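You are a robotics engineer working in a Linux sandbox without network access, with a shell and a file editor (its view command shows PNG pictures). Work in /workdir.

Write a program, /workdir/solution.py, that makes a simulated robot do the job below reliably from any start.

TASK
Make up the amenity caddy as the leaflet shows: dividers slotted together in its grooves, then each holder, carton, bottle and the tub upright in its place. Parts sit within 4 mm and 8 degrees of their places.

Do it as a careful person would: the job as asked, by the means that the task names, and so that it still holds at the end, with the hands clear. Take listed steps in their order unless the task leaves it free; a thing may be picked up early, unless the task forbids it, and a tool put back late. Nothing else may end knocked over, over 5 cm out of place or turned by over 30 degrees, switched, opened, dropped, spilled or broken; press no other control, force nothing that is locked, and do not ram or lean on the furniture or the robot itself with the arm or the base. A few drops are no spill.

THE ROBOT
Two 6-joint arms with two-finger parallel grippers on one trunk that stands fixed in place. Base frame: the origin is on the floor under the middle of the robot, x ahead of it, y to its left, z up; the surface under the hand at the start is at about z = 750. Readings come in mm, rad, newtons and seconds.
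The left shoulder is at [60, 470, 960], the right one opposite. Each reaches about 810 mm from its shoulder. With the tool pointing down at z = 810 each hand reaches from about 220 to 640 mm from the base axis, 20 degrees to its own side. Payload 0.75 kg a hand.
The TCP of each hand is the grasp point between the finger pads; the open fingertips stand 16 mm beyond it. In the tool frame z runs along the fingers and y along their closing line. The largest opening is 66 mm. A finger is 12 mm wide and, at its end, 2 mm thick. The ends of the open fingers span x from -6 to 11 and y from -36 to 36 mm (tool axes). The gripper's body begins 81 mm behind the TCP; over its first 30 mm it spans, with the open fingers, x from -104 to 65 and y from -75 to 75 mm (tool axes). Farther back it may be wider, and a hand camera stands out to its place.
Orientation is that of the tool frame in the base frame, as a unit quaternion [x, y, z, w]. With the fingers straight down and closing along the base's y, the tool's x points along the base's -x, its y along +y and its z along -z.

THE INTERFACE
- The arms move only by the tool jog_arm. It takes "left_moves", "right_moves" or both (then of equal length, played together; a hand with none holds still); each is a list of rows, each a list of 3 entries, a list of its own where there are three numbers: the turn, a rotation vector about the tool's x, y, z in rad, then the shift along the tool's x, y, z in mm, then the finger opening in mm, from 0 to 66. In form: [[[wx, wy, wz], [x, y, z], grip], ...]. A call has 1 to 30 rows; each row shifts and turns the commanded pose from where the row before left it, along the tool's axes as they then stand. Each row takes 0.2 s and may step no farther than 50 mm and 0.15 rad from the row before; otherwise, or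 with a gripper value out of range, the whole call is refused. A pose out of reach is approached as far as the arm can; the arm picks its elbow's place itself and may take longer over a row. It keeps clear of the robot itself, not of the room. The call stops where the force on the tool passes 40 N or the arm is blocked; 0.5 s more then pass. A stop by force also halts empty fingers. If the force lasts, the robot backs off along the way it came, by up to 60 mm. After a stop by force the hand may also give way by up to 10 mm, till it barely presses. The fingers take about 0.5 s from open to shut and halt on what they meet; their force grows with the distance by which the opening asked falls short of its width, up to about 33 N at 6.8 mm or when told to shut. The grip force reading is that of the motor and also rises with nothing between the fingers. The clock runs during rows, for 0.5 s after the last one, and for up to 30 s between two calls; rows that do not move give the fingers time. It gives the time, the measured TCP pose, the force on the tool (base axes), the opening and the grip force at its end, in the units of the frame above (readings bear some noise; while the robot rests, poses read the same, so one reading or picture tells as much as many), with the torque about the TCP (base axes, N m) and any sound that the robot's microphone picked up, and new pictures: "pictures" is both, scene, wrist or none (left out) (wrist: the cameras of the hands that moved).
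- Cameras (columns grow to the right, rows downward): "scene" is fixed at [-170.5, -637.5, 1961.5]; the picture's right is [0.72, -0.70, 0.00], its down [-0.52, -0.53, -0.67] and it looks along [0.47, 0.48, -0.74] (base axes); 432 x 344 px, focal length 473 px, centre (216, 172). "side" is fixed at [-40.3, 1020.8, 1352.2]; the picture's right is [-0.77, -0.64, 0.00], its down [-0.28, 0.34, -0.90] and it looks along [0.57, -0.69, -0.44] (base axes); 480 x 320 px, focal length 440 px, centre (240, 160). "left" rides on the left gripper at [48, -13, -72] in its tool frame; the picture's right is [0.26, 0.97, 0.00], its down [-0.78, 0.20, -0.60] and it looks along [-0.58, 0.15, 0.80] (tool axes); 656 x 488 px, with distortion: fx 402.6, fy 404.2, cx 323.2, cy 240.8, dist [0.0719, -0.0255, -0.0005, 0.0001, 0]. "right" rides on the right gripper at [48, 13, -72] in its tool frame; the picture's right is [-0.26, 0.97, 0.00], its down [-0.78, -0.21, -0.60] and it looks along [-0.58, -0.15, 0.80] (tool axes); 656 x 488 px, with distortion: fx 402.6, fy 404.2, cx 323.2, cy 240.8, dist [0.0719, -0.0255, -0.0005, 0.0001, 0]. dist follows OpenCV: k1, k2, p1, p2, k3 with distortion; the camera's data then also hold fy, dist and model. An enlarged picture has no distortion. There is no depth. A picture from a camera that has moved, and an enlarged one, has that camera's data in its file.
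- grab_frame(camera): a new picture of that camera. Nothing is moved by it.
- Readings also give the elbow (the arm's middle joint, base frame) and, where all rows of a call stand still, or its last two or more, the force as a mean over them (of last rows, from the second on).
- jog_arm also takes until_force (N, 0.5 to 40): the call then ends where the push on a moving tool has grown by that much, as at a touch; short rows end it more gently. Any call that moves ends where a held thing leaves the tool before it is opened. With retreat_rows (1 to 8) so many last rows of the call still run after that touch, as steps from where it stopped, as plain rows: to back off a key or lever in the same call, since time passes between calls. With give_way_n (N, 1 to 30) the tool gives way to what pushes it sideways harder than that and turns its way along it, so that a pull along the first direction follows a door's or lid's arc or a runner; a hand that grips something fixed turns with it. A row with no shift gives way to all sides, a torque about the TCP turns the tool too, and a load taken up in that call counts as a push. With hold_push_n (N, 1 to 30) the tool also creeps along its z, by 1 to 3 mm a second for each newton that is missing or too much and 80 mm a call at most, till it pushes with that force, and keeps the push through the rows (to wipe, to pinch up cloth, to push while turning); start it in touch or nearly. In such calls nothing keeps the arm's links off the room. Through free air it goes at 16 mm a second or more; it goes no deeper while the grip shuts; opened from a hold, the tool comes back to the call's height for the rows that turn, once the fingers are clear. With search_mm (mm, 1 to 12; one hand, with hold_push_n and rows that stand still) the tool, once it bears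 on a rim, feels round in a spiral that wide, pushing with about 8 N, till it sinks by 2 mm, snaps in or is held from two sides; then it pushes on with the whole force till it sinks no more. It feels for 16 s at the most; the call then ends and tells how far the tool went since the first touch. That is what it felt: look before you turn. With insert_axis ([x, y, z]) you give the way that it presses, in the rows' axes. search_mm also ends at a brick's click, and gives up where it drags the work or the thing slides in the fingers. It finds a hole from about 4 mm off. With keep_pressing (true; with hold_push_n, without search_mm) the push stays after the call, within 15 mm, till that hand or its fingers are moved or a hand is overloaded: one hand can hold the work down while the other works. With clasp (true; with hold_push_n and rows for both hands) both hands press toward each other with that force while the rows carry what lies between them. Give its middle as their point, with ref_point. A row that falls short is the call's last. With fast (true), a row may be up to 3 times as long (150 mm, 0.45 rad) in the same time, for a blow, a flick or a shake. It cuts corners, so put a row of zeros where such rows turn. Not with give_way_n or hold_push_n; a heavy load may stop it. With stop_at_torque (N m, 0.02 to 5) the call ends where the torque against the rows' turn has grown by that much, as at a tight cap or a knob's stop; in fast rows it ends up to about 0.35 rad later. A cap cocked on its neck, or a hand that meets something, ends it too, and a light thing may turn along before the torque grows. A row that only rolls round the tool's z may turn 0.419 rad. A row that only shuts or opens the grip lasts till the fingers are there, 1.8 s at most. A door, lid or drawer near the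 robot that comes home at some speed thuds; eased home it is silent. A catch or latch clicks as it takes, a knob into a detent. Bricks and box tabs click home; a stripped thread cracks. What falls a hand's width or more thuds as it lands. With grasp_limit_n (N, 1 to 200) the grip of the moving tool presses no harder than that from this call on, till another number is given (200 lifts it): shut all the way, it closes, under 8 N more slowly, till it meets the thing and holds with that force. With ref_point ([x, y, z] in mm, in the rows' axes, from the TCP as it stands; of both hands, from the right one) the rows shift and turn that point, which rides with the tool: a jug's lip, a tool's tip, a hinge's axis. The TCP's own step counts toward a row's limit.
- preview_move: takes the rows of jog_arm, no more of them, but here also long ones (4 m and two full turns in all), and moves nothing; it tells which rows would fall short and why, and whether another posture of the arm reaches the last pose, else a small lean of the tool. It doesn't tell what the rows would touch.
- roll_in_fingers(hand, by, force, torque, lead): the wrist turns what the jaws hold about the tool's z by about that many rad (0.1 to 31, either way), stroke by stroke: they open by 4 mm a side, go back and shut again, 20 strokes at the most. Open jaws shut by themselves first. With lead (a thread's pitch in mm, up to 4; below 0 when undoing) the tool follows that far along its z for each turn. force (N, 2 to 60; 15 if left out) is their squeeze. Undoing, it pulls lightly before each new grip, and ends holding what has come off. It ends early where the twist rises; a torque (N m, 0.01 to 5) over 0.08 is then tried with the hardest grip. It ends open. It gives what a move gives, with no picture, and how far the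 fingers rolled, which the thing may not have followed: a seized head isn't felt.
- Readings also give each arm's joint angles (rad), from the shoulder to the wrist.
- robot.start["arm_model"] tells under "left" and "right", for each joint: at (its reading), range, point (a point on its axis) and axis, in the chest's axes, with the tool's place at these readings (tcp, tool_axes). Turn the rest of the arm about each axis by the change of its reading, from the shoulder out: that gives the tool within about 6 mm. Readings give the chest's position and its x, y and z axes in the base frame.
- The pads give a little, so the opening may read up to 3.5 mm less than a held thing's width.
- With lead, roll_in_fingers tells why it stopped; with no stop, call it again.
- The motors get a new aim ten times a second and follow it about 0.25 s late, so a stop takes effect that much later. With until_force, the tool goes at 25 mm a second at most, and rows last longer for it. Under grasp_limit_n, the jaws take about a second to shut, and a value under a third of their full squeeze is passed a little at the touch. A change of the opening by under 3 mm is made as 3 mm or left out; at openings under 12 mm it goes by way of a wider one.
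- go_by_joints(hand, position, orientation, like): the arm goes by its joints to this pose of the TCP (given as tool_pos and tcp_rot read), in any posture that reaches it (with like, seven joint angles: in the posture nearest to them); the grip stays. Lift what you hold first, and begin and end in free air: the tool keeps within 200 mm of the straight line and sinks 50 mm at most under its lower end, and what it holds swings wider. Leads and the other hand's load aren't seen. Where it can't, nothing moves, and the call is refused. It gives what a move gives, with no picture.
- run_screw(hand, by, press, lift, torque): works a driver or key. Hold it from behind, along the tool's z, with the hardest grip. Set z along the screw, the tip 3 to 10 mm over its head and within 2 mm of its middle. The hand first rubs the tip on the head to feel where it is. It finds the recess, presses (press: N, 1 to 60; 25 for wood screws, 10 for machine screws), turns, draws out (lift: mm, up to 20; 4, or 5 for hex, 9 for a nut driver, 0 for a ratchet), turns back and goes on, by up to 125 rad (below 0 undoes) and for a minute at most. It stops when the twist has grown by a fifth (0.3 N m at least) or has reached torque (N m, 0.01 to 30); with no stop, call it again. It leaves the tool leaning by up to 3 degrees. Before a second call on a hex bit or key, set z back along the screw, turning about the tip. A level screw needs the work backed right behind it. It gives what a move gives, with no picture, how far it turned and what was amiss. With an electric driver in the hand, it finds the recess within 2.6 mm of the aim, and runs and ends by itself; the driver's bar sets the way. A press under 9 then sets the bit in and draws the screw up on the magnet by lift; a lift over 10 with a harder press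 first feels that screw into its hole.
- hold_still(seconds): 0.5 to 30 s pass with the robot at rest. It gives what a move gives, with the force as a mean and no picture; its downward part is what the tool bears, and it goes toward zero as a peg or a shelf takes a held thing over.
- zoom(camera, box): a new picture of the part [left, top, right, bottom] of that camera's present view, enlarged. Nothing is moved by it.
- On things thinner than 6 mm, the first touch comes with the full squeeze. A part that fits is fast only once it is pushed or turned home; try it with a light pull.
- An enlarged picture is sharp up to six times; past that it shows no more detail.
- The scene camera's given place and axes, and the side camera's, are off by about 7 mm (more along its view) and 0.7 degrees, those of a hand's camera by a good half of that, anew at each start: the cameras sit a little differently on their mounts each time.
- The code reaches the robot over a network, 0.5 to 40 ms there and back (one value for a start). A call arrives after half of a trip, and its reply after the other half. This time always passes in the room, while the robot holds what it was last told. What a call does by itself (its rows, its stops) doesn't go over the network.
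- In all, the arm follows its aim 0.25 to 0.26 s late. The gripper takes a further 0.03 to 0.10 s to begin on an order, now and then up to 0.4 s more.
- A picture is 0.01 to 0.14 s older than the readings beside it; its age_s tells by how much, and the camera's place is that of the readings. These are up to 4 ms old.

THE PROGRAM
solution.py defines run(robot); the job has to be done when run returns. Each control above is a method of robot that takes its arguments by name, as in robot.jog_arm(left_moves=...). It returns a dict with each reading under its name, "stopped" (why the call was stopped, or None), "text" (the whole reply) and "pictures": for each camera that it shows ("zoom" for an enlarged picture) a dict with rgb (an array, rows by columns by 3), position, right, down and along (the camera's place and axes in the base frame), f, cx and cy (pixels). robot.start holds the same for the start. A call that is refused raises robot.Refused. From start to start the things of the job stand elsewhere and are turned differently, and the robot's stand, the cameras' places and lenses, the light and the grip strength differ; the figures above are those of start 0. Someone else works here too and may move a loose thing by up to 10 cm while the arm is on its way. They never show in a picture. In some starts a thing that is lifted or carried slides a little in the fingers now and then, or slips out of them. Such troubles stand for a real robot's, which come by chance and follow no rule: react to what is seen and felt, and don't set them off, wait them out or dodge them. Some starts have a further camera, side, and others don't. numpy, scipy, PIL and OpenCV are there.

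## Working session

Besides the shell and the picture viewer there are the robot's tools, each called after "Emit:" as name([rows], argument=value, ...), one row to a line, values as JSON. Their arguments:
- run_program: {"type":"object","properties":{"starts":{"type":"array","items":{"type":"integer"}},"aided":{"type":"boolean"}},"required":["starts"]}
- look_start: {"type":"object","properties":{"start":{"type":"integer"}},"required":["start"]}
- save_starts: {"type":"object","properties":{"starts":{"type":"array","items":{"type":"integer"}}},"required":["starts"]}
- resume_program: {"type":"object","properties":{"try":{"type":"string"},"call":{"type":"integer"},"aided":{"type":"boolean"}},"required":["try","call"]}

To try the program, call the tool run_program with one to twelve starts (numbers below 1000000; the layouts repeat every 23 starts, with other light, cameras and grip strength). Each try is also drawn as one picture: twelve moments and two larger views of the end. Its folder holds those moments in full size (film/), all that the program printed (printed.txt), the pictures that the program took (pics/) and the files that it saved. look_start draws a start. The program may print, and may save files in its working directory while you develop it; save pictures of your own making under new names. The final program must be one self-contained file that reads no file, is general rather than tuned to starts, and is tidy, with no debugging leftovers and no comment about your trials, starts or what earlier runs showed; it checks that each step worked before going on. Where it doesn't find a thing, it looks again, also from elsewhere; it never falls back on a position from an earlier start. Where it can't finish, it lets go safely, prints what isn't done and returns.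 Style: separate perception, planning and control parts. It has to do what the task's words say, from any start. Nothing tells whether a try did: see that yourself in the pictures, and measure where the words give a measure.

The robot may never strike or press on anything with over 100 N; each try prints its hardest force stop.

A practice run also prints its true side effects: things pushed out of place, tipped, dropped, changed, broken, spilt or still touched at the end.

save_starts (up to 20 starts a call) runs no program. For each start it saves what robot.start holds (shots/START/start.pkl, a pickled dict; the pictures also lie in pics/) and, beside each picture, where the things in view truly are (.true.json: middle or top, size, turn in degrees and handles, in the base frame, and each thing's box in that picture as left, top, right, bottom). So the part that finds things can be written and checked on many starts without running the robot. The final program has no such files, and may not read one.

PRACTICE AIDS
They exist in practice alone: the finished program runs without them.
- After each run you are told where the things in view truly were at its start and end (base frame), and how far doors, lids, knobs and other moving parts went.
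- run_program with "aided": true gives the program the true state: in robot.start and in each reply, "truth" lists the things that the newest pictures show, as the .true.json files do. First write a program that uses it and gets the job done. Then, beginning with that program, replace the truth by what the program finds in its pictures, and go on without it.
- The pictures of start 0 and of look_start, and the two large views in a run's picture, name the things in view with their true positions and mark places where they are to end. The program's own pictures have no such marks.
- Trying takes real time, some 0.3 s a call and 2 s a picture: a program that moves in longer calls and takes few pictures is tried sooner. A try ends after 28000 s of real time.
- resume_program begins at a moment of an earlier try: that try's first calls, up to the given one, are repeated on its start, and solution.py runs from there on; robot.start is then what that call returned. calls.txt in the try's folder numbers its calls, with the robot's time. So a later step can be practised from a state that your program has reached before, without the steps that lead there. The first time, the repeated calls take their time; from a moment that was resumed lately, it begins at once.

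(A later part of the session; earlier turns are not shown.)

Emit:
run_program(starts=[110,111,112,113,114,115,116,117,118,119,120,121])

```text
start 110: the program ran to its end; ended at 783 s after 552 calls; force stops 0; side effects: none; picture: runs/017_start110/film.png
truly, at the start (base frame, mm): amenity caddy middle [531.0, -69.0, 772.0], turned -85.0 degrees; long divider middle [462.0, 240.0, 772.0], turned -90.0 degrees; short divider middle [402.0, 308.0, 772.0], turned -90.0 degrees; short divider middle [402.0, 172.0, 772.0], turned -90.0 degrees; bottle holder middle [542.0, 300.0, 779.0], turned -90.0 degrees; bottle holder middle [542.0, 180.0, 779.0], turned -90.0 degrees; orange shampoo bottle middle [550.0, -374.0, 802.0], turned -90.0 degrees; white conditioner bottle middle [489.0, -335.0, 802.0], turned -127.0 degrees; green shower gel bottle middle [550.0, -432.0, 802.0], turned -90.0 degrees; pink lotion bottle middle [550.0, -316.0, 802.0], turned -90.0 degrees; blue dental kit carton middle [412.0, -400.0, 789.0], turned -90.0 degrees; yellow shower cap carton middle [412.0, -290.0, 789.0], turned -90.0 degrees; purple soap carton middle [494.0, -262.0, 786.0], turned 111.0 degrees; teal cotton pad tub middle [480.0, -400.0, 792.0], turned -90.0 degrees; toiletries tray middle [480.0, -345.0, 755.0], turned -90.0 degrees; fittings tray middle [480.0, 240.0, 759.0], turned -90.0 degrees
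truly, at the end (base frame, mm): amenity caddy middle [518.0, -62.0, 772.0], turned -88.0 degrees; long divider middle [508.0, -63.0, 777.0], turned -88.0 degrees; short divider middle [517.0, -33.0, 777.0], turned 2.0 degrees; short divider middle [520.0, -121.0, 777.0], turned 2.0 degrees; bottle holder middle [540.0, -78.0, 784.0], turned -88.0 degrees; bottle holder middle [535.0, 11.0, 784.0], turned -89.0 degrees; orange shampoo bottle middle [535.0, 31.0, 813.0], turned 2.0 degrees; white conditioner bottle middle [536.0, -8.0, 813.0], turned -112.0 degrees; green shower gel bottle middle [540.0, -59.0, 813.0], turned -27.0 degrees; pink lotion bottle middle [541.0, -97.0, 813.0], turned -44.0 degrees; blue dental kit carton middle [487.0, 10.0, 794.0], turned -88.0 degrees; yellow shower cap carton middle [491.0, -77.0, 794.0], turned -88.0 degrees; purple soap carton middle [493.0, -152.0, 791.0], turned 91.0 degrees; teal cotton pad tub middle [542.0, -150.0, 797.0], turned -59.0 degrees; toiletries tray middle [480.0, -345.0, 755.0], turned -90.0 degrees; fittings tray middle [479.0, 240.0, 759.0], turned -90.0 degrees
calls 552 pics 199 sim 783s real 1419s cpu 68s

start 111: the program ran to its end; ended at 414 s after 281 calls; force stops 0; side effects: none; picture: runs/017_start111/film.png
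truly, at the start (base frame, mm): amenity caddy middle [558.0, 147.0, 772.0], turned -97.0 degrees; long divider middle [512.0, 440.0, 772.0], turned -90.0 degrees; short divider middle [452.0, 508.0, 772.0], turned -90.0 degrees; short divider middle [452.0, 372.0, 772.0], turned -90.0 degrees; bottle holder middle [579.0, 487.0, 779.0], turned 132.0 degrees; bottle holder middle [564.0, 347.0, 779.0], turned -93.0 degrees; orange shampoo bottle middle [600.0, -174.0, 802.0], turned -90.0 degrees; white conditioner bottle middle [600.0, -58.0, 802.0], turned -90.0 degrees; green shower gel bottle middle [600.0, -232.0, 802.0], turned -90.0 degrees; pink lotion bottle middle [539.0, -138.0, 802.0], turned 8.0 degrees; blue dental kit carton middle [462.0, -200.0, 789.0], turned -90.0 degrees; yellow shower cap carton middle [462.0, -90.0, 789.0], turned -90.0 degrees; purple soap carton middle [527.0, -55.0, 786.0], turned 50.0 degrees; teal cotton pad tub middle [530.0, -200.0, 792.0], turned -90.0 degrees; toiletries tray middle [530.0, -145.0, 755.0], turned -90.0 degrees
truly, at the end (base frame, mm): amenity caddy middle [309.0, 6.0, 772.0], turned -90.0 degrees; long divider middle [299.0, 5.0, 777.0], turned -90.0 degrees; short divider middle [310.0, -53.0, 777.0], turned 0.0 degrees; short divider middle [309.0, 35.0, 777.0], turned 0.0 degrees; bottle holder middle [604.0, 530.0, 781.0], turned 84.0 degrees; bottle holder middle [329.0, 79.0, 784.0], turned 90.0 degrees; orange shampoo bottle middle [600.0, -174.0, 802.0], turned -90.0 degrees; white conditioner bottle middle [600.0, -58.0, 802.0], turned -90.0 degrees; green shower gel bottle middle [600.0, -232.0, 802.0], turned -90.0 degrees; pink lotion bottle middle [539.0, -138.0, 802.0], turned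 8.0 degrees; blue dental kit carton middle [462.0, -200.0, 789.0], turned -90.0 degrees; yellow shower cap carton middle [462.0, -90.0, 789.0], turned -90.0 degrees; purple soap carton middle [527.0, -55.0, 786.0], turned 50.0 degrees; teal cotton pad tub middle [530.0, -200.0, 792.0], turned -90.0 degrees; fittings tray middle [526.0, 440.0, 759.0], turned -90.0 degrees; folded teal t-shirt middle [555.0, -448.0, 781.0], turned -89.0 degrees
Not done: did not find the second holder. Parts not in their places: second holder, tub, soap, shower cap, dental kit, shampoo, conditioner, shower gel, lotion
calls 281 pics 99 sim 414s real 731s cpu 38s

start 112: the program ran to its end; ended at 841 s after 581 calls; force stops 0; side effects: none; picture: runs/017_start112/film.png
truly, at the start (base frame, mm): amenity caddy middle [493.0, 91.0, 772.0], turned -94.0 degrees; long divider middle [468.0, 397.0, 772.0], turned -91.0 degrees; short divider middle [410.0, 466.0, 772.0], turned -91.0 degrees; short divider middle [407.0, 330.0, 772.0], turned -91.0 degrees; bottle holder middle [556.0, 472.0, 779.0], turned -122.0 degrees; bottle holder middle [532.0, 353.0, 779.0], turned -137.0 degrees; orange shampoo bottle middle [550.0, -224.0, 802.0], turned -90.0 degrees; white conditioner bottle middle [550.0, -108.0, 802.0], turned -90.0 degrees; green shower gel bottle middle [550.0, -282.0, 802.0], turned -90.0 degrees; pink lotion bottle middle [550.0, -166.0, 802.0], turned -90.0 degrees; blue dental kit carton middle [412.0, -250.0, 789.0], turned -90.0 degrees; yellow shower cap carton middle [412.0, -140.0, 789.0], turned -90.0 degrees; purple soap carton middle [488.0, -170.0, 786.0], turned 76.0 degrees; teal cotton pad tub middle [480.0, -250.0, 792.0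], turned -90.0 degrees; toiletries tray middle [480.0, -195.0, 755.0], turned -90.0 degrees; fittings tray middle [486.0, 396.0, 759.0], turned -92.0 degrees
truly, at the end (base frame, mm): amenity caddy middle [485.0, 83.0, 772.0], turned -91.0 degrees; long divider middle [475.0, 83.0, 777.0], turned -91.0 degrees; short divider middle [483.0, 25.0, 777.0], turned -1.0 degrees; short divider middle [485.0, 113.0, 777.0], turned -1.0 degrees; bottle holder middle [506.0, 67.0, 784.0], turned 89.0 degrees; bottle holder middle [507.0, 156.0, 784.0], turned 89.0 degrees; orange shampoo bottle middle [508.0, 176.0, 813.0], turned 1.0 degrees; white conditioner bottle middle [507.0, 137.0, 813.0], turned -1.0 degrees; green shower gel bottle middle [506.0, 86.0, 813.0], turned -61.0 degrees; pink lotion bottle middle [505.0, 48.0, 813.0], turned -45.0 degrees; blue dental kit carton middle [458.0, 158.0, 794.0], turned -91.0 degrees; yellow shower cap carton middle [455.0, 69.0, 794.0], turned -91.0 degrees; purple soap carton middle [454.0, -5.0, 791.0], turned 88.0 degrees; teal cotton pad tub middle [503.0, -5.0, 797.0], turned -47.0 degrees; fittings tray middle [487.0, 396.0, 759.0], turned -91.0 degrees; toiletries tray middle [480.0, -195.0, 755.0], turned -90.0 degrees
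calls 581 pics 206 sim 841s real 1488s cpu 84s

start 113: the program ran to its end; ended at 816 s after 568 calls; force stops 0; side effects: none; picture: runs/017_start113/film.png
truly, at the start (base frame, mm): amenity caddy middle [500.0, 44.0, 772.0], turned -100.0 degrees; long divider middle [462.0, 340.0, 772.0], turned -90.0 degrees; short divider middle [402.0, 408.0, 772.0], turned -90.0 degrees; short divider middle [402.0, 272.0, 772.0], turned -90.0 degrees; bottle holder middle [525.0, 390.0, 779.0], turned 64.0 degrees; bottle holder middle [542.0, 280.0, 779.0], turned -90.0 degrees; orange shampoo bottle middle [558.0, -289.0, 802.0], turned -88.0 degrees; white conditioner bottle middle [555.0, -173.0, 802.0], turned -88.0 degrees; green shower gel bottle middle [560.0, -347.0, 802.0], turned -88.0 degrees; pink lotion bottle middle [557.0, -231.0, 802.0], turned -88.0 degrees; blue dental kit carton middle [421.0, -319.0, 789.0], turned -88.0 degrees; yellow shower cap carton middle [418.0, -209.0, 789.0], turned -88.0 degrees; purple soap carton middle [486.0, -202.0, 786.0], turned -88.0 degrees; teal cotton pad tub middle [494.0, -283.0, 792.0], turned 63.0 degrees; toiletries tray middle [487.0, -262.0, 755.0], turned -88.0 degrees; fittings tray middle [480.0, 340.0, 759.0], turned -90.0 degrees
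truly, at the end (base frame, mm): amenity caddy middle [485.0, 35.0, 772.0], turned -91.0 degrees; long divider middle [476.0, 35.0, 777.0], turned -91.0 degrees; short divider middle [486.0, 65.0, 777.0], turned -1.0 degrees; short divider middle [484.0, -23.0, 777.0], turned -1.0 degrees; bottle holder middle [506.0, 21.0, 784.0], turned -91.0 degrees; bottle holder middle [507.0, 107.0, 784.0], turned 90.0 degrees; orange shampoo bottle middle [508.0, 127.0, 813.0], turned -28.0 degrees; white conditioner bottle middle [508.0, 88.0, 813.0], turned -1.0 degrees; green shower gel bottle middle [506.0, 39.0, 813.0], turned -44.0 degrees; pink lotion bottle middle [507.0, 2.0, 813.0], turned -59.0 degrees; blue dental kit carton middle [457.0, 109.0, 794.0], turned -91.0 degrees; yellow shower cap carton middle [457.0, 20.0, 794.0], turned -91.0 degrees; purple soap carton middle [455.0, -51.0, 791.0], turned -92.0 degrees; teal cotton pad tub middle [504.0, -52.0, 797.0], turned 92.0 degrees; fittings tray middle [479.0, 340.0, 759.0], turned -90.0 degrees; toiletries tray middle [487.0, -262.0, 755.0], turned -88.0 degrees
calls 568 pics 204 sim 816s real 1459s cpu 69s

start 114: the program ran to its end; ended at 859 s after 598 calls; force stops 0; side effects: none; picture: runs/017_start114/film.png
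truly, at the start (base frame, mm): amenity caddy middle [533.0, 35.0, 772.0], turned -96.0 degrees; long divider middle [462.0, 340.0, 772.0], turned -90.0 degrees; short divider middle [402.0, 408.0, 772.0], turned -90.0 degrees; short divider middle [402.0, 272.0, 772.0], turned -90.0 degrees; bottle holder middle [523.0, 411.0, 779.0], turned -179.0 degrees; bottle holder middle [542.0, 280.0, 779.0], turned -90.0 degrees; orange shampoo bottle middle [550.0, -274.0, 802.0], turned -90.0 degrees; white conditioner bottle middle [550.0, -158.0, 802.0], turned -90.0 degrees; green shower gel bottle middle [550.0, -332.0, 802.0], turned -90.0 degrees; pink lotion bottle middle [550.0, -216.0, 802.0], turned -90.0 degrees; blue dental kit carton middle [412.0, -300.0, 789.0], turned -90.0 degrees; yellow shower cap carton middle [412.0, -190.0, 789.0], turned -90.0 degrees; purple soap carton middle [480.0, -185.0, 786.0], turned -90.0 degrees; teal cotton pad tub middle [480.0, -300.0, 792.0], turned -90.0 degrees; toiletries tray middle [480.0, -245.0, 755.0], turned -90.0 degrees
truly, at the end (base frame, mm): amenity caddy middle [516.0, 25.0, 772.0], turned -91.0 degrees; long divider middle [505.0, 24.0, 777.0], turned -91.0 degrees; short divider middle [516.0, 54.0, 777.0], turned -1.0 degrees; short divider middle [514.0, -34.0, 777.0], turned -1.0 degrees; bottle holder middle [536.0, 8.0, 784.0], turned 90.0 degrees; bottle holder middle [536.0, 96.0, 784.0], turned -91.0 degrees; orange shampoo bottle middle [536.0, 117.0, 813.0], turned -58.0 degrees; white conditioner bottle middle [535.0, 76.0, 813.0], turned 14.0 degrees; green shower gel bottle middle [536.0, 28.0, 813.0], turned -45.0 degrees; pink lotion bottle middle [535.0, -11.0, 813.0], turned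 -29.0 degrees; blue dental kit carton middle [486.0, 96.0, 794.0], turned -90.0 degrees; yellow shower cap carton middle [486.0, 10.0, 794.0], turned -91.0 degrees; purple soap carton middle [484.0, -65.0, 791.0], turned -91.0 degrees; teal cotton pad tub middle [536.0, -64.0, 797.0], turned -44.0 degrees; fittings tray middle [481.0, 340.0, 759.0], turned -90.0 degrees; toiletries tray middle [480.0, -245.0, 755.0], turned -90.0 degrees
calls 598 pics 210 sim 859s real 1532s cpu 77s

start 115: the program ran to its end; ended at 783 s after 556 calls; force stops 0; side effects: none; picture: runs/017_start115/film.png
truly, at the start (base frame, mm): amenity caddy middle [527.0, -12.0, 772.0], turned -96.0 degrees; long divider middle [462.0, 290.0, 772.0], turned -90.0 degrees; short divider middle [402.0, 358.0, 772.0], turned -90.0 degrees; short divider middle [402.0, 222.0, 772.0], turned -90.0 degrees; bottle holder middle [542.0, 350.0, 779.0], turned -90.0 degrees; bottle holder middle [526.0, 237.0, 779.0], turned 66.0 degrees; orange shampoo bottle middle [557.0, -324.0, 802.0], turned -89.0 degrees; white conditioner bottle middle [554.0, -208.0, 802.0], turned -89.0 degrees; green shower gel bottle middle [559.0, -382.0, 802.0], turned -89.0 degrees; pink lotion bottle middle [556.0, -266.0, 802.0], turned -89.0 degrees; blue dental kit carton middle [420.0, -353.0, 789.0], turned -89.0 degrees; yellow shower cap carton middle [417.0, -243.0, 789.0], turned -89.0 degrees; purple soap carton middle [485.0, -237.0, 786.0], turned -89.0 degrees; teal cotton pad tub middle [492.0, -323.0, 792.0], turned 68.0 degrees; fittings tray middle [480.0, 290.0, 759.0], turned -90.0 degrees; toiletries tray middle [487.0, -296.0, 755.0], turned -89.0 degrees
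truly, at the end (base frame, mm): amenity caddy middle [509.0, -19.0, 772.0], turned -89.0 degrees; long divider middle [499.0, -19.0, 777.0], turned -89.0 degrees; short divider middle [508.0, 11.0, 777.0], turned 1.0 degrees; short divider middle [510.0, -77.0, 777.0], turned 1.0 degrees; bottle holder middle [528.0, -33.0, 784.0], turned -88.0 degrees; bottle holder middle [528.0, 54.0, 784.0], turned -88.0 degrees; orange shampoo bottle middle [527.0, 74.0, 813.0], turned -27.0 degrees; white conditioner bottle middle [529.0, 34.0, 813.0], turned -27.0 degrees; green shower gel bottle middle [527.0, -14.0, 813.0], turned -41.0 degrees; pink lotion bottle middle [528.0, -52.0, 813.0], turned -45.0 degrees; blue dental kit carton middle [478.0, 54.0, 794.0], turned -88.0 degrees; yellow shower cap carton middle [480.0, -33.0, 794.0], turned -89.0 degrees; purple soap carton middle [481.0, -108.0, 791.0], turned -90.0 degrees; teal cotton pad tub middle [530.0, -107.0, 797.0], turned 112.0 degrees; toiletries tray middle [487.0, -296.0, 755.0], turned -89.0 degrees; fittings tray middle [479.0, 290.0, 759.0], turned -90.0 degrees
calls 556 pics 200 sim 783s real 1420s cpu 72s

start 116: the program ran to its end; ended at 786 s after 555 calls; force stops 0; side effects: none; picture: runs/017_start116/film.png
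truly, at the start (base frame, mm): amenity caddy middle [524.0, 47.0, 772.0], turned -98.0 degrees; long divider middle [462.0, 340.0, 772.0], turned -90.0 degrees; short divider middle [402.0, 408.0, 772.0], turned -90.0 degrees; short divider middle [402.0, 272.0, 772.0], turned -90.0 degrees; bottle holder middle [542.0, 400.0, 779.0], turned -90.0 degrees; bottle holder middle [563.0, 256.0, 779.0], turned -87.0 degrees; orange shampoo bottle middle [487.0, -240.0, 802.0], turned -53.0 degrees; white conditioner bottle middle [550.0, -158.0, 802.0], turned -90.0 degrees; green shower gel bottle middle [547.0, -302.0, 802.0], turned -66.0 degrees; pink lotion bottle middle [550.0, -216.0, 802.0], turned -90.0 degrees; blue dental kit carton middle [412.0, -300.0, 789.0], turned -90.0 degrees; yellow shower cap carton middle [412.0, -190.0, 789.0], turned -90.0 degrees; purple soap carton middle [472.0, -167.0, 786.0], turned -66.0 degrees; teal cotton pad tub middle [480.0, -300.0, 792.0], turned -90.0 degrees; fittings tray middle [480.0, 340.0, 759.0], turned -90.0 degrees; toiletries tray middle [480.0, -245.0, 755.0], turned -90.0 degrees
truly, at the end (base frame, mm): amenity caddy middle [510.0, 39.0, 772.0], turned -92.0 degrees; long divider middle [501.0, 39.0, 777.0], turned -92.0 degrees; short divider middle [512.0, 69.0, 777.0], turned -2.0 degrees; short divider middle [508.0, -19.0, 777.0], turned -2.0 degrees; bottle holder middle [531.0, 23.0, 784.0], turned -92.0 degrees; bottle holder middle [534.0, 114.0, 784.0], turned 88.0 degrees; orange shampoo bottle middle [536.0, 133.0, 813.0], turned 20.0 degrees; white conditioner bottle middle [534.0, 95.0, 813.0], turned -18.0 degrees; green shower gel bottle middle [532.0, 43.0, 813.0], turned -25.0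 degrees; pink lotion bottle middle [531.0, 4.0, 813.0], turned -61.0 degrees; blue dental kit carton middle [484.0, 114.0, 794.0], turned -92.0 degrees; yellow shower cap carton middle [482.0, 27.0, 794.0], turned -92.0 degrees; purple soap carton middle [477.0, -46.0, 791.0], turned -93.0 degrees; teal cotton pad tub middle [527.0, -48.0, 797.0], turned -75.0 degrees; fittings tray middle [480.0, 340.0, 759.0], turned -90.0 degrees; toiletries tray middle [480.0, -245.0, 755.0], turned -90.0 degrees
calls 555 pics 199 sim 786s real 1372s cpu 69s

start 117: the program ran to its end; ended at 692 s after 506 calls; force stops 0; side effects: none; picture: runs/017_start117/film.png
truly, at the start (base frame, mm): amenity caddy middle [522.0, 29.0, 772.0], turned -87.0 degrees; long divider middle [467.0, 344.0, 772.0], turned -92.0 degrees; short divider middle [409.0, 414.0, 772.0], turned -92.0 degrees; short divider middle [405.0, 278.0, 772.0], turned -92.0 degrees; bottle holder middle [528.0, 427.0, 779.0], turned -118.0 degrees; bottle holder middle [545.0, 282.0, 779.0], turned -92.0 degrees; orange shampoo bottle middle [556.0, -274.0, 802.0], turned -2.0 degrees; white conditioner bottle middle [558.0, -178.0, 802.0], turned -91.0 degrees; green shower gel bottle middle [554.0, -352.0, 802.0], turned -91.0 degrees; pink lotion bottle middle [498.0, -176.0, 802.0], turned -117.0 degrees; blue dental kit carton middle [416.0, -316.0, 789.0], turned -91.0 degrees; yellow shower cap carton middle [419.0, -206.0, 789.0], turned -91.0 degrees; purple soap carton middle [497.0, -247.0, 786.0], turned 72.0 degrees; teal cotton pad tub middle [484.0, -318.0, 792.0], turned -91.0 degrees; fittings tray middle [485.0, 344.0, 759.0], turned -92.0 degrees; toiletries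 tray middle [486.0, -263.0, 755.0], turned -91.0 degrees
truly, at the end (base frame, mm): amenity caddy middle [512.0, 18.0, 772.0], turned -91.0 degrees; long divider middle [501.0, 18.0, 777.0], turned -91.0 degrees; short divider middle [511.0, -41.0, 777.0], turned -1.0 degrees; short divider middle [512.0, 47.0, 777.0], turned -1.0 degrees; bottle holder middle [533.0, 4.0, 784.0], turned 89.0 degrees; bottle holder middle [533.0, 90.0, 784.0], turned -90.0 degrees; orange shampoo bottle middle [534.0, 108.0, 813.0], turned 75.0 degrees; white conditioner bottle middle [534.0, 70.0, 813.0], turned -106.0 degrees; green shower gel bottle middle [534.0, 23.0, 813.0], turned -60.0 degrees; pink lotion bottle middle [533.0, -15.0, 813.0], turned -88.0 degrees; blue dental kit carton middle [484.0, 91.0, 794.0], turned -90.0 degrees; yellow shower cap carton middle [483.0, 3.0, 794.0], turned -91.0 degrees; purple soap carton middle [481.0, -69.0, 791.0], turned -91.0 degrees; teal cotton pad tub middle [532.0, -71.0, 797.0], turned -64.0 degrees; fittings tray middle [484.0, 344.0, 759.0], turned -92.0 degrees; toiletries tray middle [486.0, -263.0, 755.0], turned -91.0 degrees
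calls 506 pics 186 sim 692s real 1244s cpu 57s

start 118: the program ran to its end; ended at 751 s after 533 calls; force stops 0; side effects: none; picture: runs/017_start118/film.png
truly, at the start (base frame, mm): amenity caddy middle [526.0, -13.0, 772.0], turned 90.0 degrees; long divider middle [467.0, 291.0, 772.0], turned -89.0 degrees; short divider middle [405.0, 358.0, 772.0], turned -89.0 degrees; short divider middle [408.0, 222.0, 772.0], turned -89.0 degrees; bottle holder middle [531.0, 350.0, 779.0], turned -98.0 degrees; bottle holder middle [547.0, 232.0, 779.0], turned -89.0 degrees; orange shampoo bottle middle [550.0, -324.0, 802.0], turned -90.0 degrees; white conditioner bottle middle [550.0, -208.0, 802.0], turned -90.0 degrees; green shower gel bottle middle [550.0, -382.0, 802.0], turned -90.0 degrees; pink lotion bottle middle [550.0, -266.0, 802.0], turned -90.0 degrees; blue dental kit carton middle [412.0, -350.0, 789.0], turned -90.0 degrees; yellow shower cap carton middle [412.0, -240.0, 789.0], turned -90.0 degrees; purple soap carton middle [472.0, -227.0, 786.0], turned -138.0 degrees; teal cotton pad tub middle [480.0, -350.0, 792.0], turned -90.0 degrees; toiletries tray middle [480.0, -295.0, 755.0], turned -90.0 degrees; fittings tray middle [484.0, 291.0, 759.0], turned -89.0 degrees
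truly, at the end (base frame, mm): amenity caddy middle [513.0, -10.0, 772.0], turned 91.0 degrees; long divider middle [523.0, -10.0, 777.0], turned 91.0 degrees; short divider middle [513.0, -41.0, 777.0], turned -179.0 degrees; short divider middle [512.0, 48.0, 777.0], turned -179.0 degrees; bottle holder middle [495.0, 2.0, 784.0], turned -89.0 degrees; bottle holder middle [494.0, -84.0, 784.0], turned -87.0 degrees; orange shampoo bottle middle [494.0, -104.0, 813.0], turned -87.0 degrees; white conditioner bottle middle [493.0, -64.0, 813.0], turned -3.0 degrees; green shower gel bottle middle [495.0, -18.0, 813.0], turned -49.0 degrees; pink lotion bottle middle [495.0, 20.0, 813.0], turned -18.0 degrees; blue dental kit carton middle [544.0, -84.0, 794.0], turned -89.0 degrees; yellow shower cap carton middle [543.0, 4.0, 794.0], turned -89.0 degrees; purple soap carton middle [541.0, 80.0, 791.0], turned 91.0 degrees; teal cotton pad tub middle [492.0, 79.0, 797.0], turned -17.0 degrees; toiletries tray middle [480.0, -295.0, 755.0], turned -90.0 degrees; fittings tray middle [484.0, 291.0, 759.0], turned -89.0 degrees
calls 533 pics 194 sim 751s real 1368s cpu 73s

start 119: the program ran to its end; ended at 844 s after 590 calls; force stops 0; side effects: none; picture: runs/017_start119/film.png
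truly, at the start (base frame, mm): amenity caddy middle [533.0, 143.0, 772.0], turned -93.0 degrees; long divider middle [464.0, 435.0, 772.0], turned -90.0 degrees; short divider middle [404.0, 503.0, 772.0], turned -90.0 degrees; short divider middle [403.0, 367.0, 772.0], turned -90.0 degrees; bottle holder middle [546.0, 510.0, 779.0], turned -18.0 degrees; bottle holder middle [525.0, 394.0, 779.0], turned -100.0 degrees; orange shampoo bottle middle [550.0, -174.0, 802.0], turned -90.0 degrees; white conditioner bottle middle [550.0, -58.0, 802.0], turned -90.0 degrees; green shower gel bottle middle [550.0, -232.0, 802.0], turned -90.0 degrees; pink lotion bottle middle [550.0, -116.0, 802.0], turned -90.0 degrees; blue dental kit carton middle [412.0, -200.0, 789.0], turned -90.0 degrees; yellow shower cap carton middle [412.0, -90.0, 789.0], turned -90.0 degrees; purple soap carton middle [487.0, -65.0, 786.0], turned -139.0 degrees; teal cotton pad tub middle [472.0, -151.0, 792.0], turned -11.0 degrees; toiletries tray middle [480.0, -145.0, 755.0], turned -90.0 degrees; fittings tray middle [482.0, 435.0, 759.0], turned -91.0 degrees
truly, at the end (base frame, mm): amenity caddy middle [529.0, 131.0, 772.0], turned -90.0 degrees; long divider middle [519.0, 131.0, 777.0], turned -90.0 degrees; short divider middle [529.0, 73.0, 777.0], turned 0.0 degrees; short divider middle [529.0, 162.0, 777.0], turned 0.0 degrees; bottle holder middle [550.0, 119.0, 784.0], turned -91.0 degrees; bottle holder middle [550.0, 206.0, 784.0], turned 90.0 degrees; orange shampoo bottle middle [550.0, 226.0, 813.0], turned -29.0 degrees; white conditioner bottle middle [550.0, 187.0, 813.0], turned 14.0 degrees; green shower gel bottle middle [551.0, 138.0, 813.0], turned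 -60.0 degrees; pink lotion bottle middle [550.0, 100.0, 813.0], turned -65.0 degrees; blue dental kit carton middle [501.0, 205.0, 794.0], turned -89.0 degrees; yellow shower cap carton middle [500.0, 116.0, 794.0], turned -91.0 degrees; purple soap carton middle [499.0, 43.0, 791.0], turned -91.0 degrees; teal cotton pad tub middle [550.0, 43.0, 797.0], turned 32.0 degrees; folded teal t-shirt middle [505.0, -448.0, 781.0], turned -89.0 degrees; fittings tray middle [480.0, 435.0, 759.0], turned -91.0 degrees
calls 590 pics 216 sim 844s real 1519s cpu 81s

start 120: the program ran to its end; ended at 766 s after 544 calls; force stops 0; side effects: none; picture: runs/017_start120/film.png
truly, at the start (base frame, mm): amenity caddy middle [514.0, -58.0, 772.0], turned -89.0 degrees; long divider middle [466.0, 239.0, 772.0], turned -90.0 degrees; short divider middle [406.0, 307.0, 772.0], turned -90.0 degrees; short divider middle [405.0, 171.0, 772.0], turned -90.0 degrees; bottle holder middle [546.0, 299.0, 779.0], turned -90.0 degrees; bottle holder middle [546.0, 179.0, 779.0], turned -90.0 degrees; orange shampoo bottle middle [550.0, -377.0, 802.0], turned -90.0 degrees; white conditioner bottle middle [511.0, -257.0, 802.0], turned -123.0 degrees; green shower gel bottle middle [550.0, -435.0, 802.0], turned -90.0 degrees; pink lotion bottle middle [551.0, -319.0, 802.0], turned -90.0 degrees; blue dental kit carton middle [412.0, -401.0, 789.0], turned -90.0 degrees; yellow shower cap carton middle [413.0, -291.0, 789.0], turned -90.0 degrees; purple soap carton middle [494.0, -318.0, 786.0], turned -6.0 degrees; teal cotton pad tub middle [480.0, -402.0, 792.0], turned -90.0 degrees; toiletries tray middle [481.0, -347.0, 755.0], turned -90.0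 degrees; fittings tray middle [484.0, 239.0, 759.0], turned -90.0 degrees
truly, at the end (base frame, mm): amenity caddy middle [260.0, -57.0, 772.0], turned -89.0 degrees; long divider middle [251.0, -57.0, 777.0], turned -89.0 degrees; short divider middle [260.0, -28.0, 777.0], turned 1.0 degrees; short divider middle [261.0, -116.0, 777.0], turned 1.0 degrees; bottle holder middle [282.0, -72.0, 784.0], turned -89.0 degrees; bottle holder middle [281.0, 16.0, 784.0], turned 91.0 degrees; orange shampoo bottle middle [281.0, 37.0, 813.0], turned -15.0 degrees; white conditioner bottle middle [282.0, -2.0, 813.0], turned -77.0 degrees; green shower gel bottle middle [282.0, -52.0, 813.0], turned -30.0 degrees; pink lotion bottle middle [282.0, -90.0, 813.0], turned -45.0 degrees; blue dental kit carton middle [231.0, 18.0, 794.0], turned -89.0 degrees; yellow shower cap carton middle [232.0, -72.0, 794.0], turned -89.0 degrees; purple soap carton middle [233.0, -145.0, 791.0], turned 91.0 degrees; teal cotton pad tub middle [283.0, -145.0, 797.0], turned -45.0 degrees; toiletries tray middle [480.0, -347.0, 755.0], turned -90.0 degrees; fittings tray middle [482.0, 239.0, 759.0], turned -90.0 degrees
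Not done: no way to slide the caddy back to where it stood. Parts not in their places: none
calls 544 pics 199 sim 766s real 1394s cpu 77s

start 121: the program ran to its end; ended at 721 s after 529 calls; force stops 0; side effects: none; picture: runs/017_start121/film.png
truly, at the start (base frame, mm): amenity caddy middle [530.0, 29.0, 772.0], turned -84.0 degrees; long divider middle [462.0, 340.0, 772.0], turned -90.0 degrees; short divider middle [402.0, 408.0, 772.0], turned -90.0 degrees; short divider middle [402.0, 272.0, 772.0], turned -90.0 degrees; bottle holder middle [542.0, 400.0, 779.0], turned -90.0 degrees; bottle holder middle [542.0, 280.0, 779.0], turned -90.0 degrees; orange shampoo bottle middle [556.0, -282.0, 802.0], turned -89.0 degrees; white conditioner bottle middle [554.0, -166.0, 802.0], turned -89.0 degrees; green shower gel bottle middle [557.0, -340.0, 802.0], turned -89.0 degrees; pink lotion bottle middle [555.0, -224.0, 802.0], turned -89.0 degrees; blue dental kit carton middle [418.0, -310.0, 789.0], turned -89.0 degrees; yellow shower cap carton middle [416.0, -200.0, 789.0], turned -89.0 degrees; purple soap carton middle [484.0, -194.0, 786.0], turned -89.0 degrees; teal cotton pad tub middle [486.0, -309.0, 792.0], turned -89.0 degrees; toiletries tray middle [485.0, -254.0, 755.0], turned -89.0 degrees; fittings tray middle [480.0, 340.0, 759.0], turned -90.0 degrees
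truly, at the end (base frame, mm): amenity caddy middle [521.0, 20.0, 772.0], turned -91.0 degrees; long divider middle [511.0, 20.0, 777.0], turned -91.0 degrees; short divider middle [521.0, 50.0, 777.0], turned -1.0 degrees; short divider middle [520.0, -38.0, 777.0], turned -1.0 degrees; bottle holder middle [542.0, 6.0, 784.0], turned -91.0 degrees; bottle holder middle [541.0, 95.0, 784.0], turned -91.0 degrees; orange shampoo bottle middle [541.0, 114.0, 813.0], turned -30.0 degrees; white conditioner bottle middle [540.0, 76.0, 813.0], turned -33.0 degrees; green shower gel bottle middle [542.0, 26.0, 813.0], turned -45.0 degrees; pink lotion bottle middle [542.0, -13.0, 813.0], turned -59.0 degrees; blue dental kit carton middle [493.0, 94.0, 794.0], turned -90.0 degrees; yellow shower cap carton middle [491.0, 7.0, 794.0], turned -91.0 degrees; purple soap carton middle [489.0, -69.0, 791.0], turned -91.0 degrees; teal cotton pad tub middle [541.0, -70.0, 797.0], turned -44.0 degrees; fittings tray middle [478.0, 340.0, 759.0], turned -90.0 degrees; toiletries tray middle [485.0, -254.0, 755.0], turned -89.0 degrees
calls 529 pics 190 sim 721s real 1281s cpu 59s
```

```bash
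cd /workdir && python3 dev/sum.py 017 | head -120; wc -l src/*.py; ls
```

```text
110 surv@0i8 draw@18h2i2 lodi@51 fishdi@90 seshdi@129e2s3 fiho@187 seho@222 tub@254 soap@287 shca@318 deki@347 shamp@382 condi@415 shge@451 lotio@481i4 push@525 783s
111 surv@0i7 draw@16h2i2 lodi@51e2 fishdi@98e2 seshdi@144e2 fiho@192 seho@227i18ST<los 414s
112 surv@0i6 draw@14h2i2 lodi@45e2 fishdi@91 seshdi@129e3s2 fiho@190 seho@222h2i1<los tub@264 soap@296 shca@326 deki@356 shamp@391 condi@425 shge@460 lotio@495h2i6ST<los push@555 841s
113 surv@0i6 draw@14h2i2 lodi@47 fishdi@89h2i1e3<los seshdi@148s2 fiho@195 seho@226 tub@261s2 soap@303 shca@334 deki@364 shamp@396 condi@429 shge@460 lotio@496i4 push@539 816s
114 surv@0i6 draw@14h3i3 lodi@66e2 fishdi@113 seshdi@156s4 fiho@217e2 seho@255 tub@290 soap@321h2i1<los shca@359h2i1 deki@395 shamp@425 condi@458 shge@488e2 lotio@528i4 push@572 859s
115 surv@0i6 draw@14i1 lodi@31 fishdi@72 seshdi@113e3s1 fiho@169e3 seho@213 tub@247 soap@282h2i1<los shca@320h2i1 deki@355 shamp@389 condi@423 shge@457 lotio@490i4 push@534 783s
116 surv@0i6 draw@14h2i2 lodi@47 fishdi@88e4 seshdi@143e2 fiho@185 seho@218 tub@253 soap@287 shca@317h2i1 deki@353 shamp@387 condi@418 shge@450 lotio@484i4 push@529 786s
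117 surv@0i6 draw@14i1 lodi@32e2 fishdi@78 seshdi@117 fiho@158 seho@190 tub@224 soap@257 shca@287 deki@318 shamp@350 condi@380 shge@412 lotio@444i4 push@489 692s
118 surv@0i8 draw@18i1 lodi@34 fishdi@74e2 seshdi@122e2 fiho@168 seho@202 tub@236 soap@268 shca@298 deki@331 shamp@363 condi@394e2 shge@433ST lotio@472i4 push@516 751s
119 surv@0i7 draw@16h2i2 lodi@51e2 fishdi@97e5s3!sin!low seshdi@180s2 fiho@232 seho@265 tub@297 soap@329 shca@359 deki@389 shamp@422 condi@456 shge@488 lotio@519i4 push@564 844s
120 surv@0i8 draw@18h3i3<los lodi@57 fishdi@98 seshdi@138e4 fiho@194 seho@230 tub@264 soap@296 shca@323h2i1 deki@360 shamp@393 condi@426 shge@457 lotio@489i4 push@533 766s
121 surv@0i6 draw@14i1 lodi@31 fishdi@74e2 seshdi@122s1 fiho@166 seho@200 tub@234 soap@267e2 shca@301 deki@334 shamp@366 condi@402 shge@434 lotio@468i4 push@512 721s
  151 src/a_head.py
  218 src/b_models.py
  360 src/c_vision.py
  251 src/d_belief.py
  376 src/e_planning.py
  189 src/f_control.py
  421 src/g_job.py
 1966 total
build.sh
dev
pics
runs
shots
solution.py
src
start0
tmp
```

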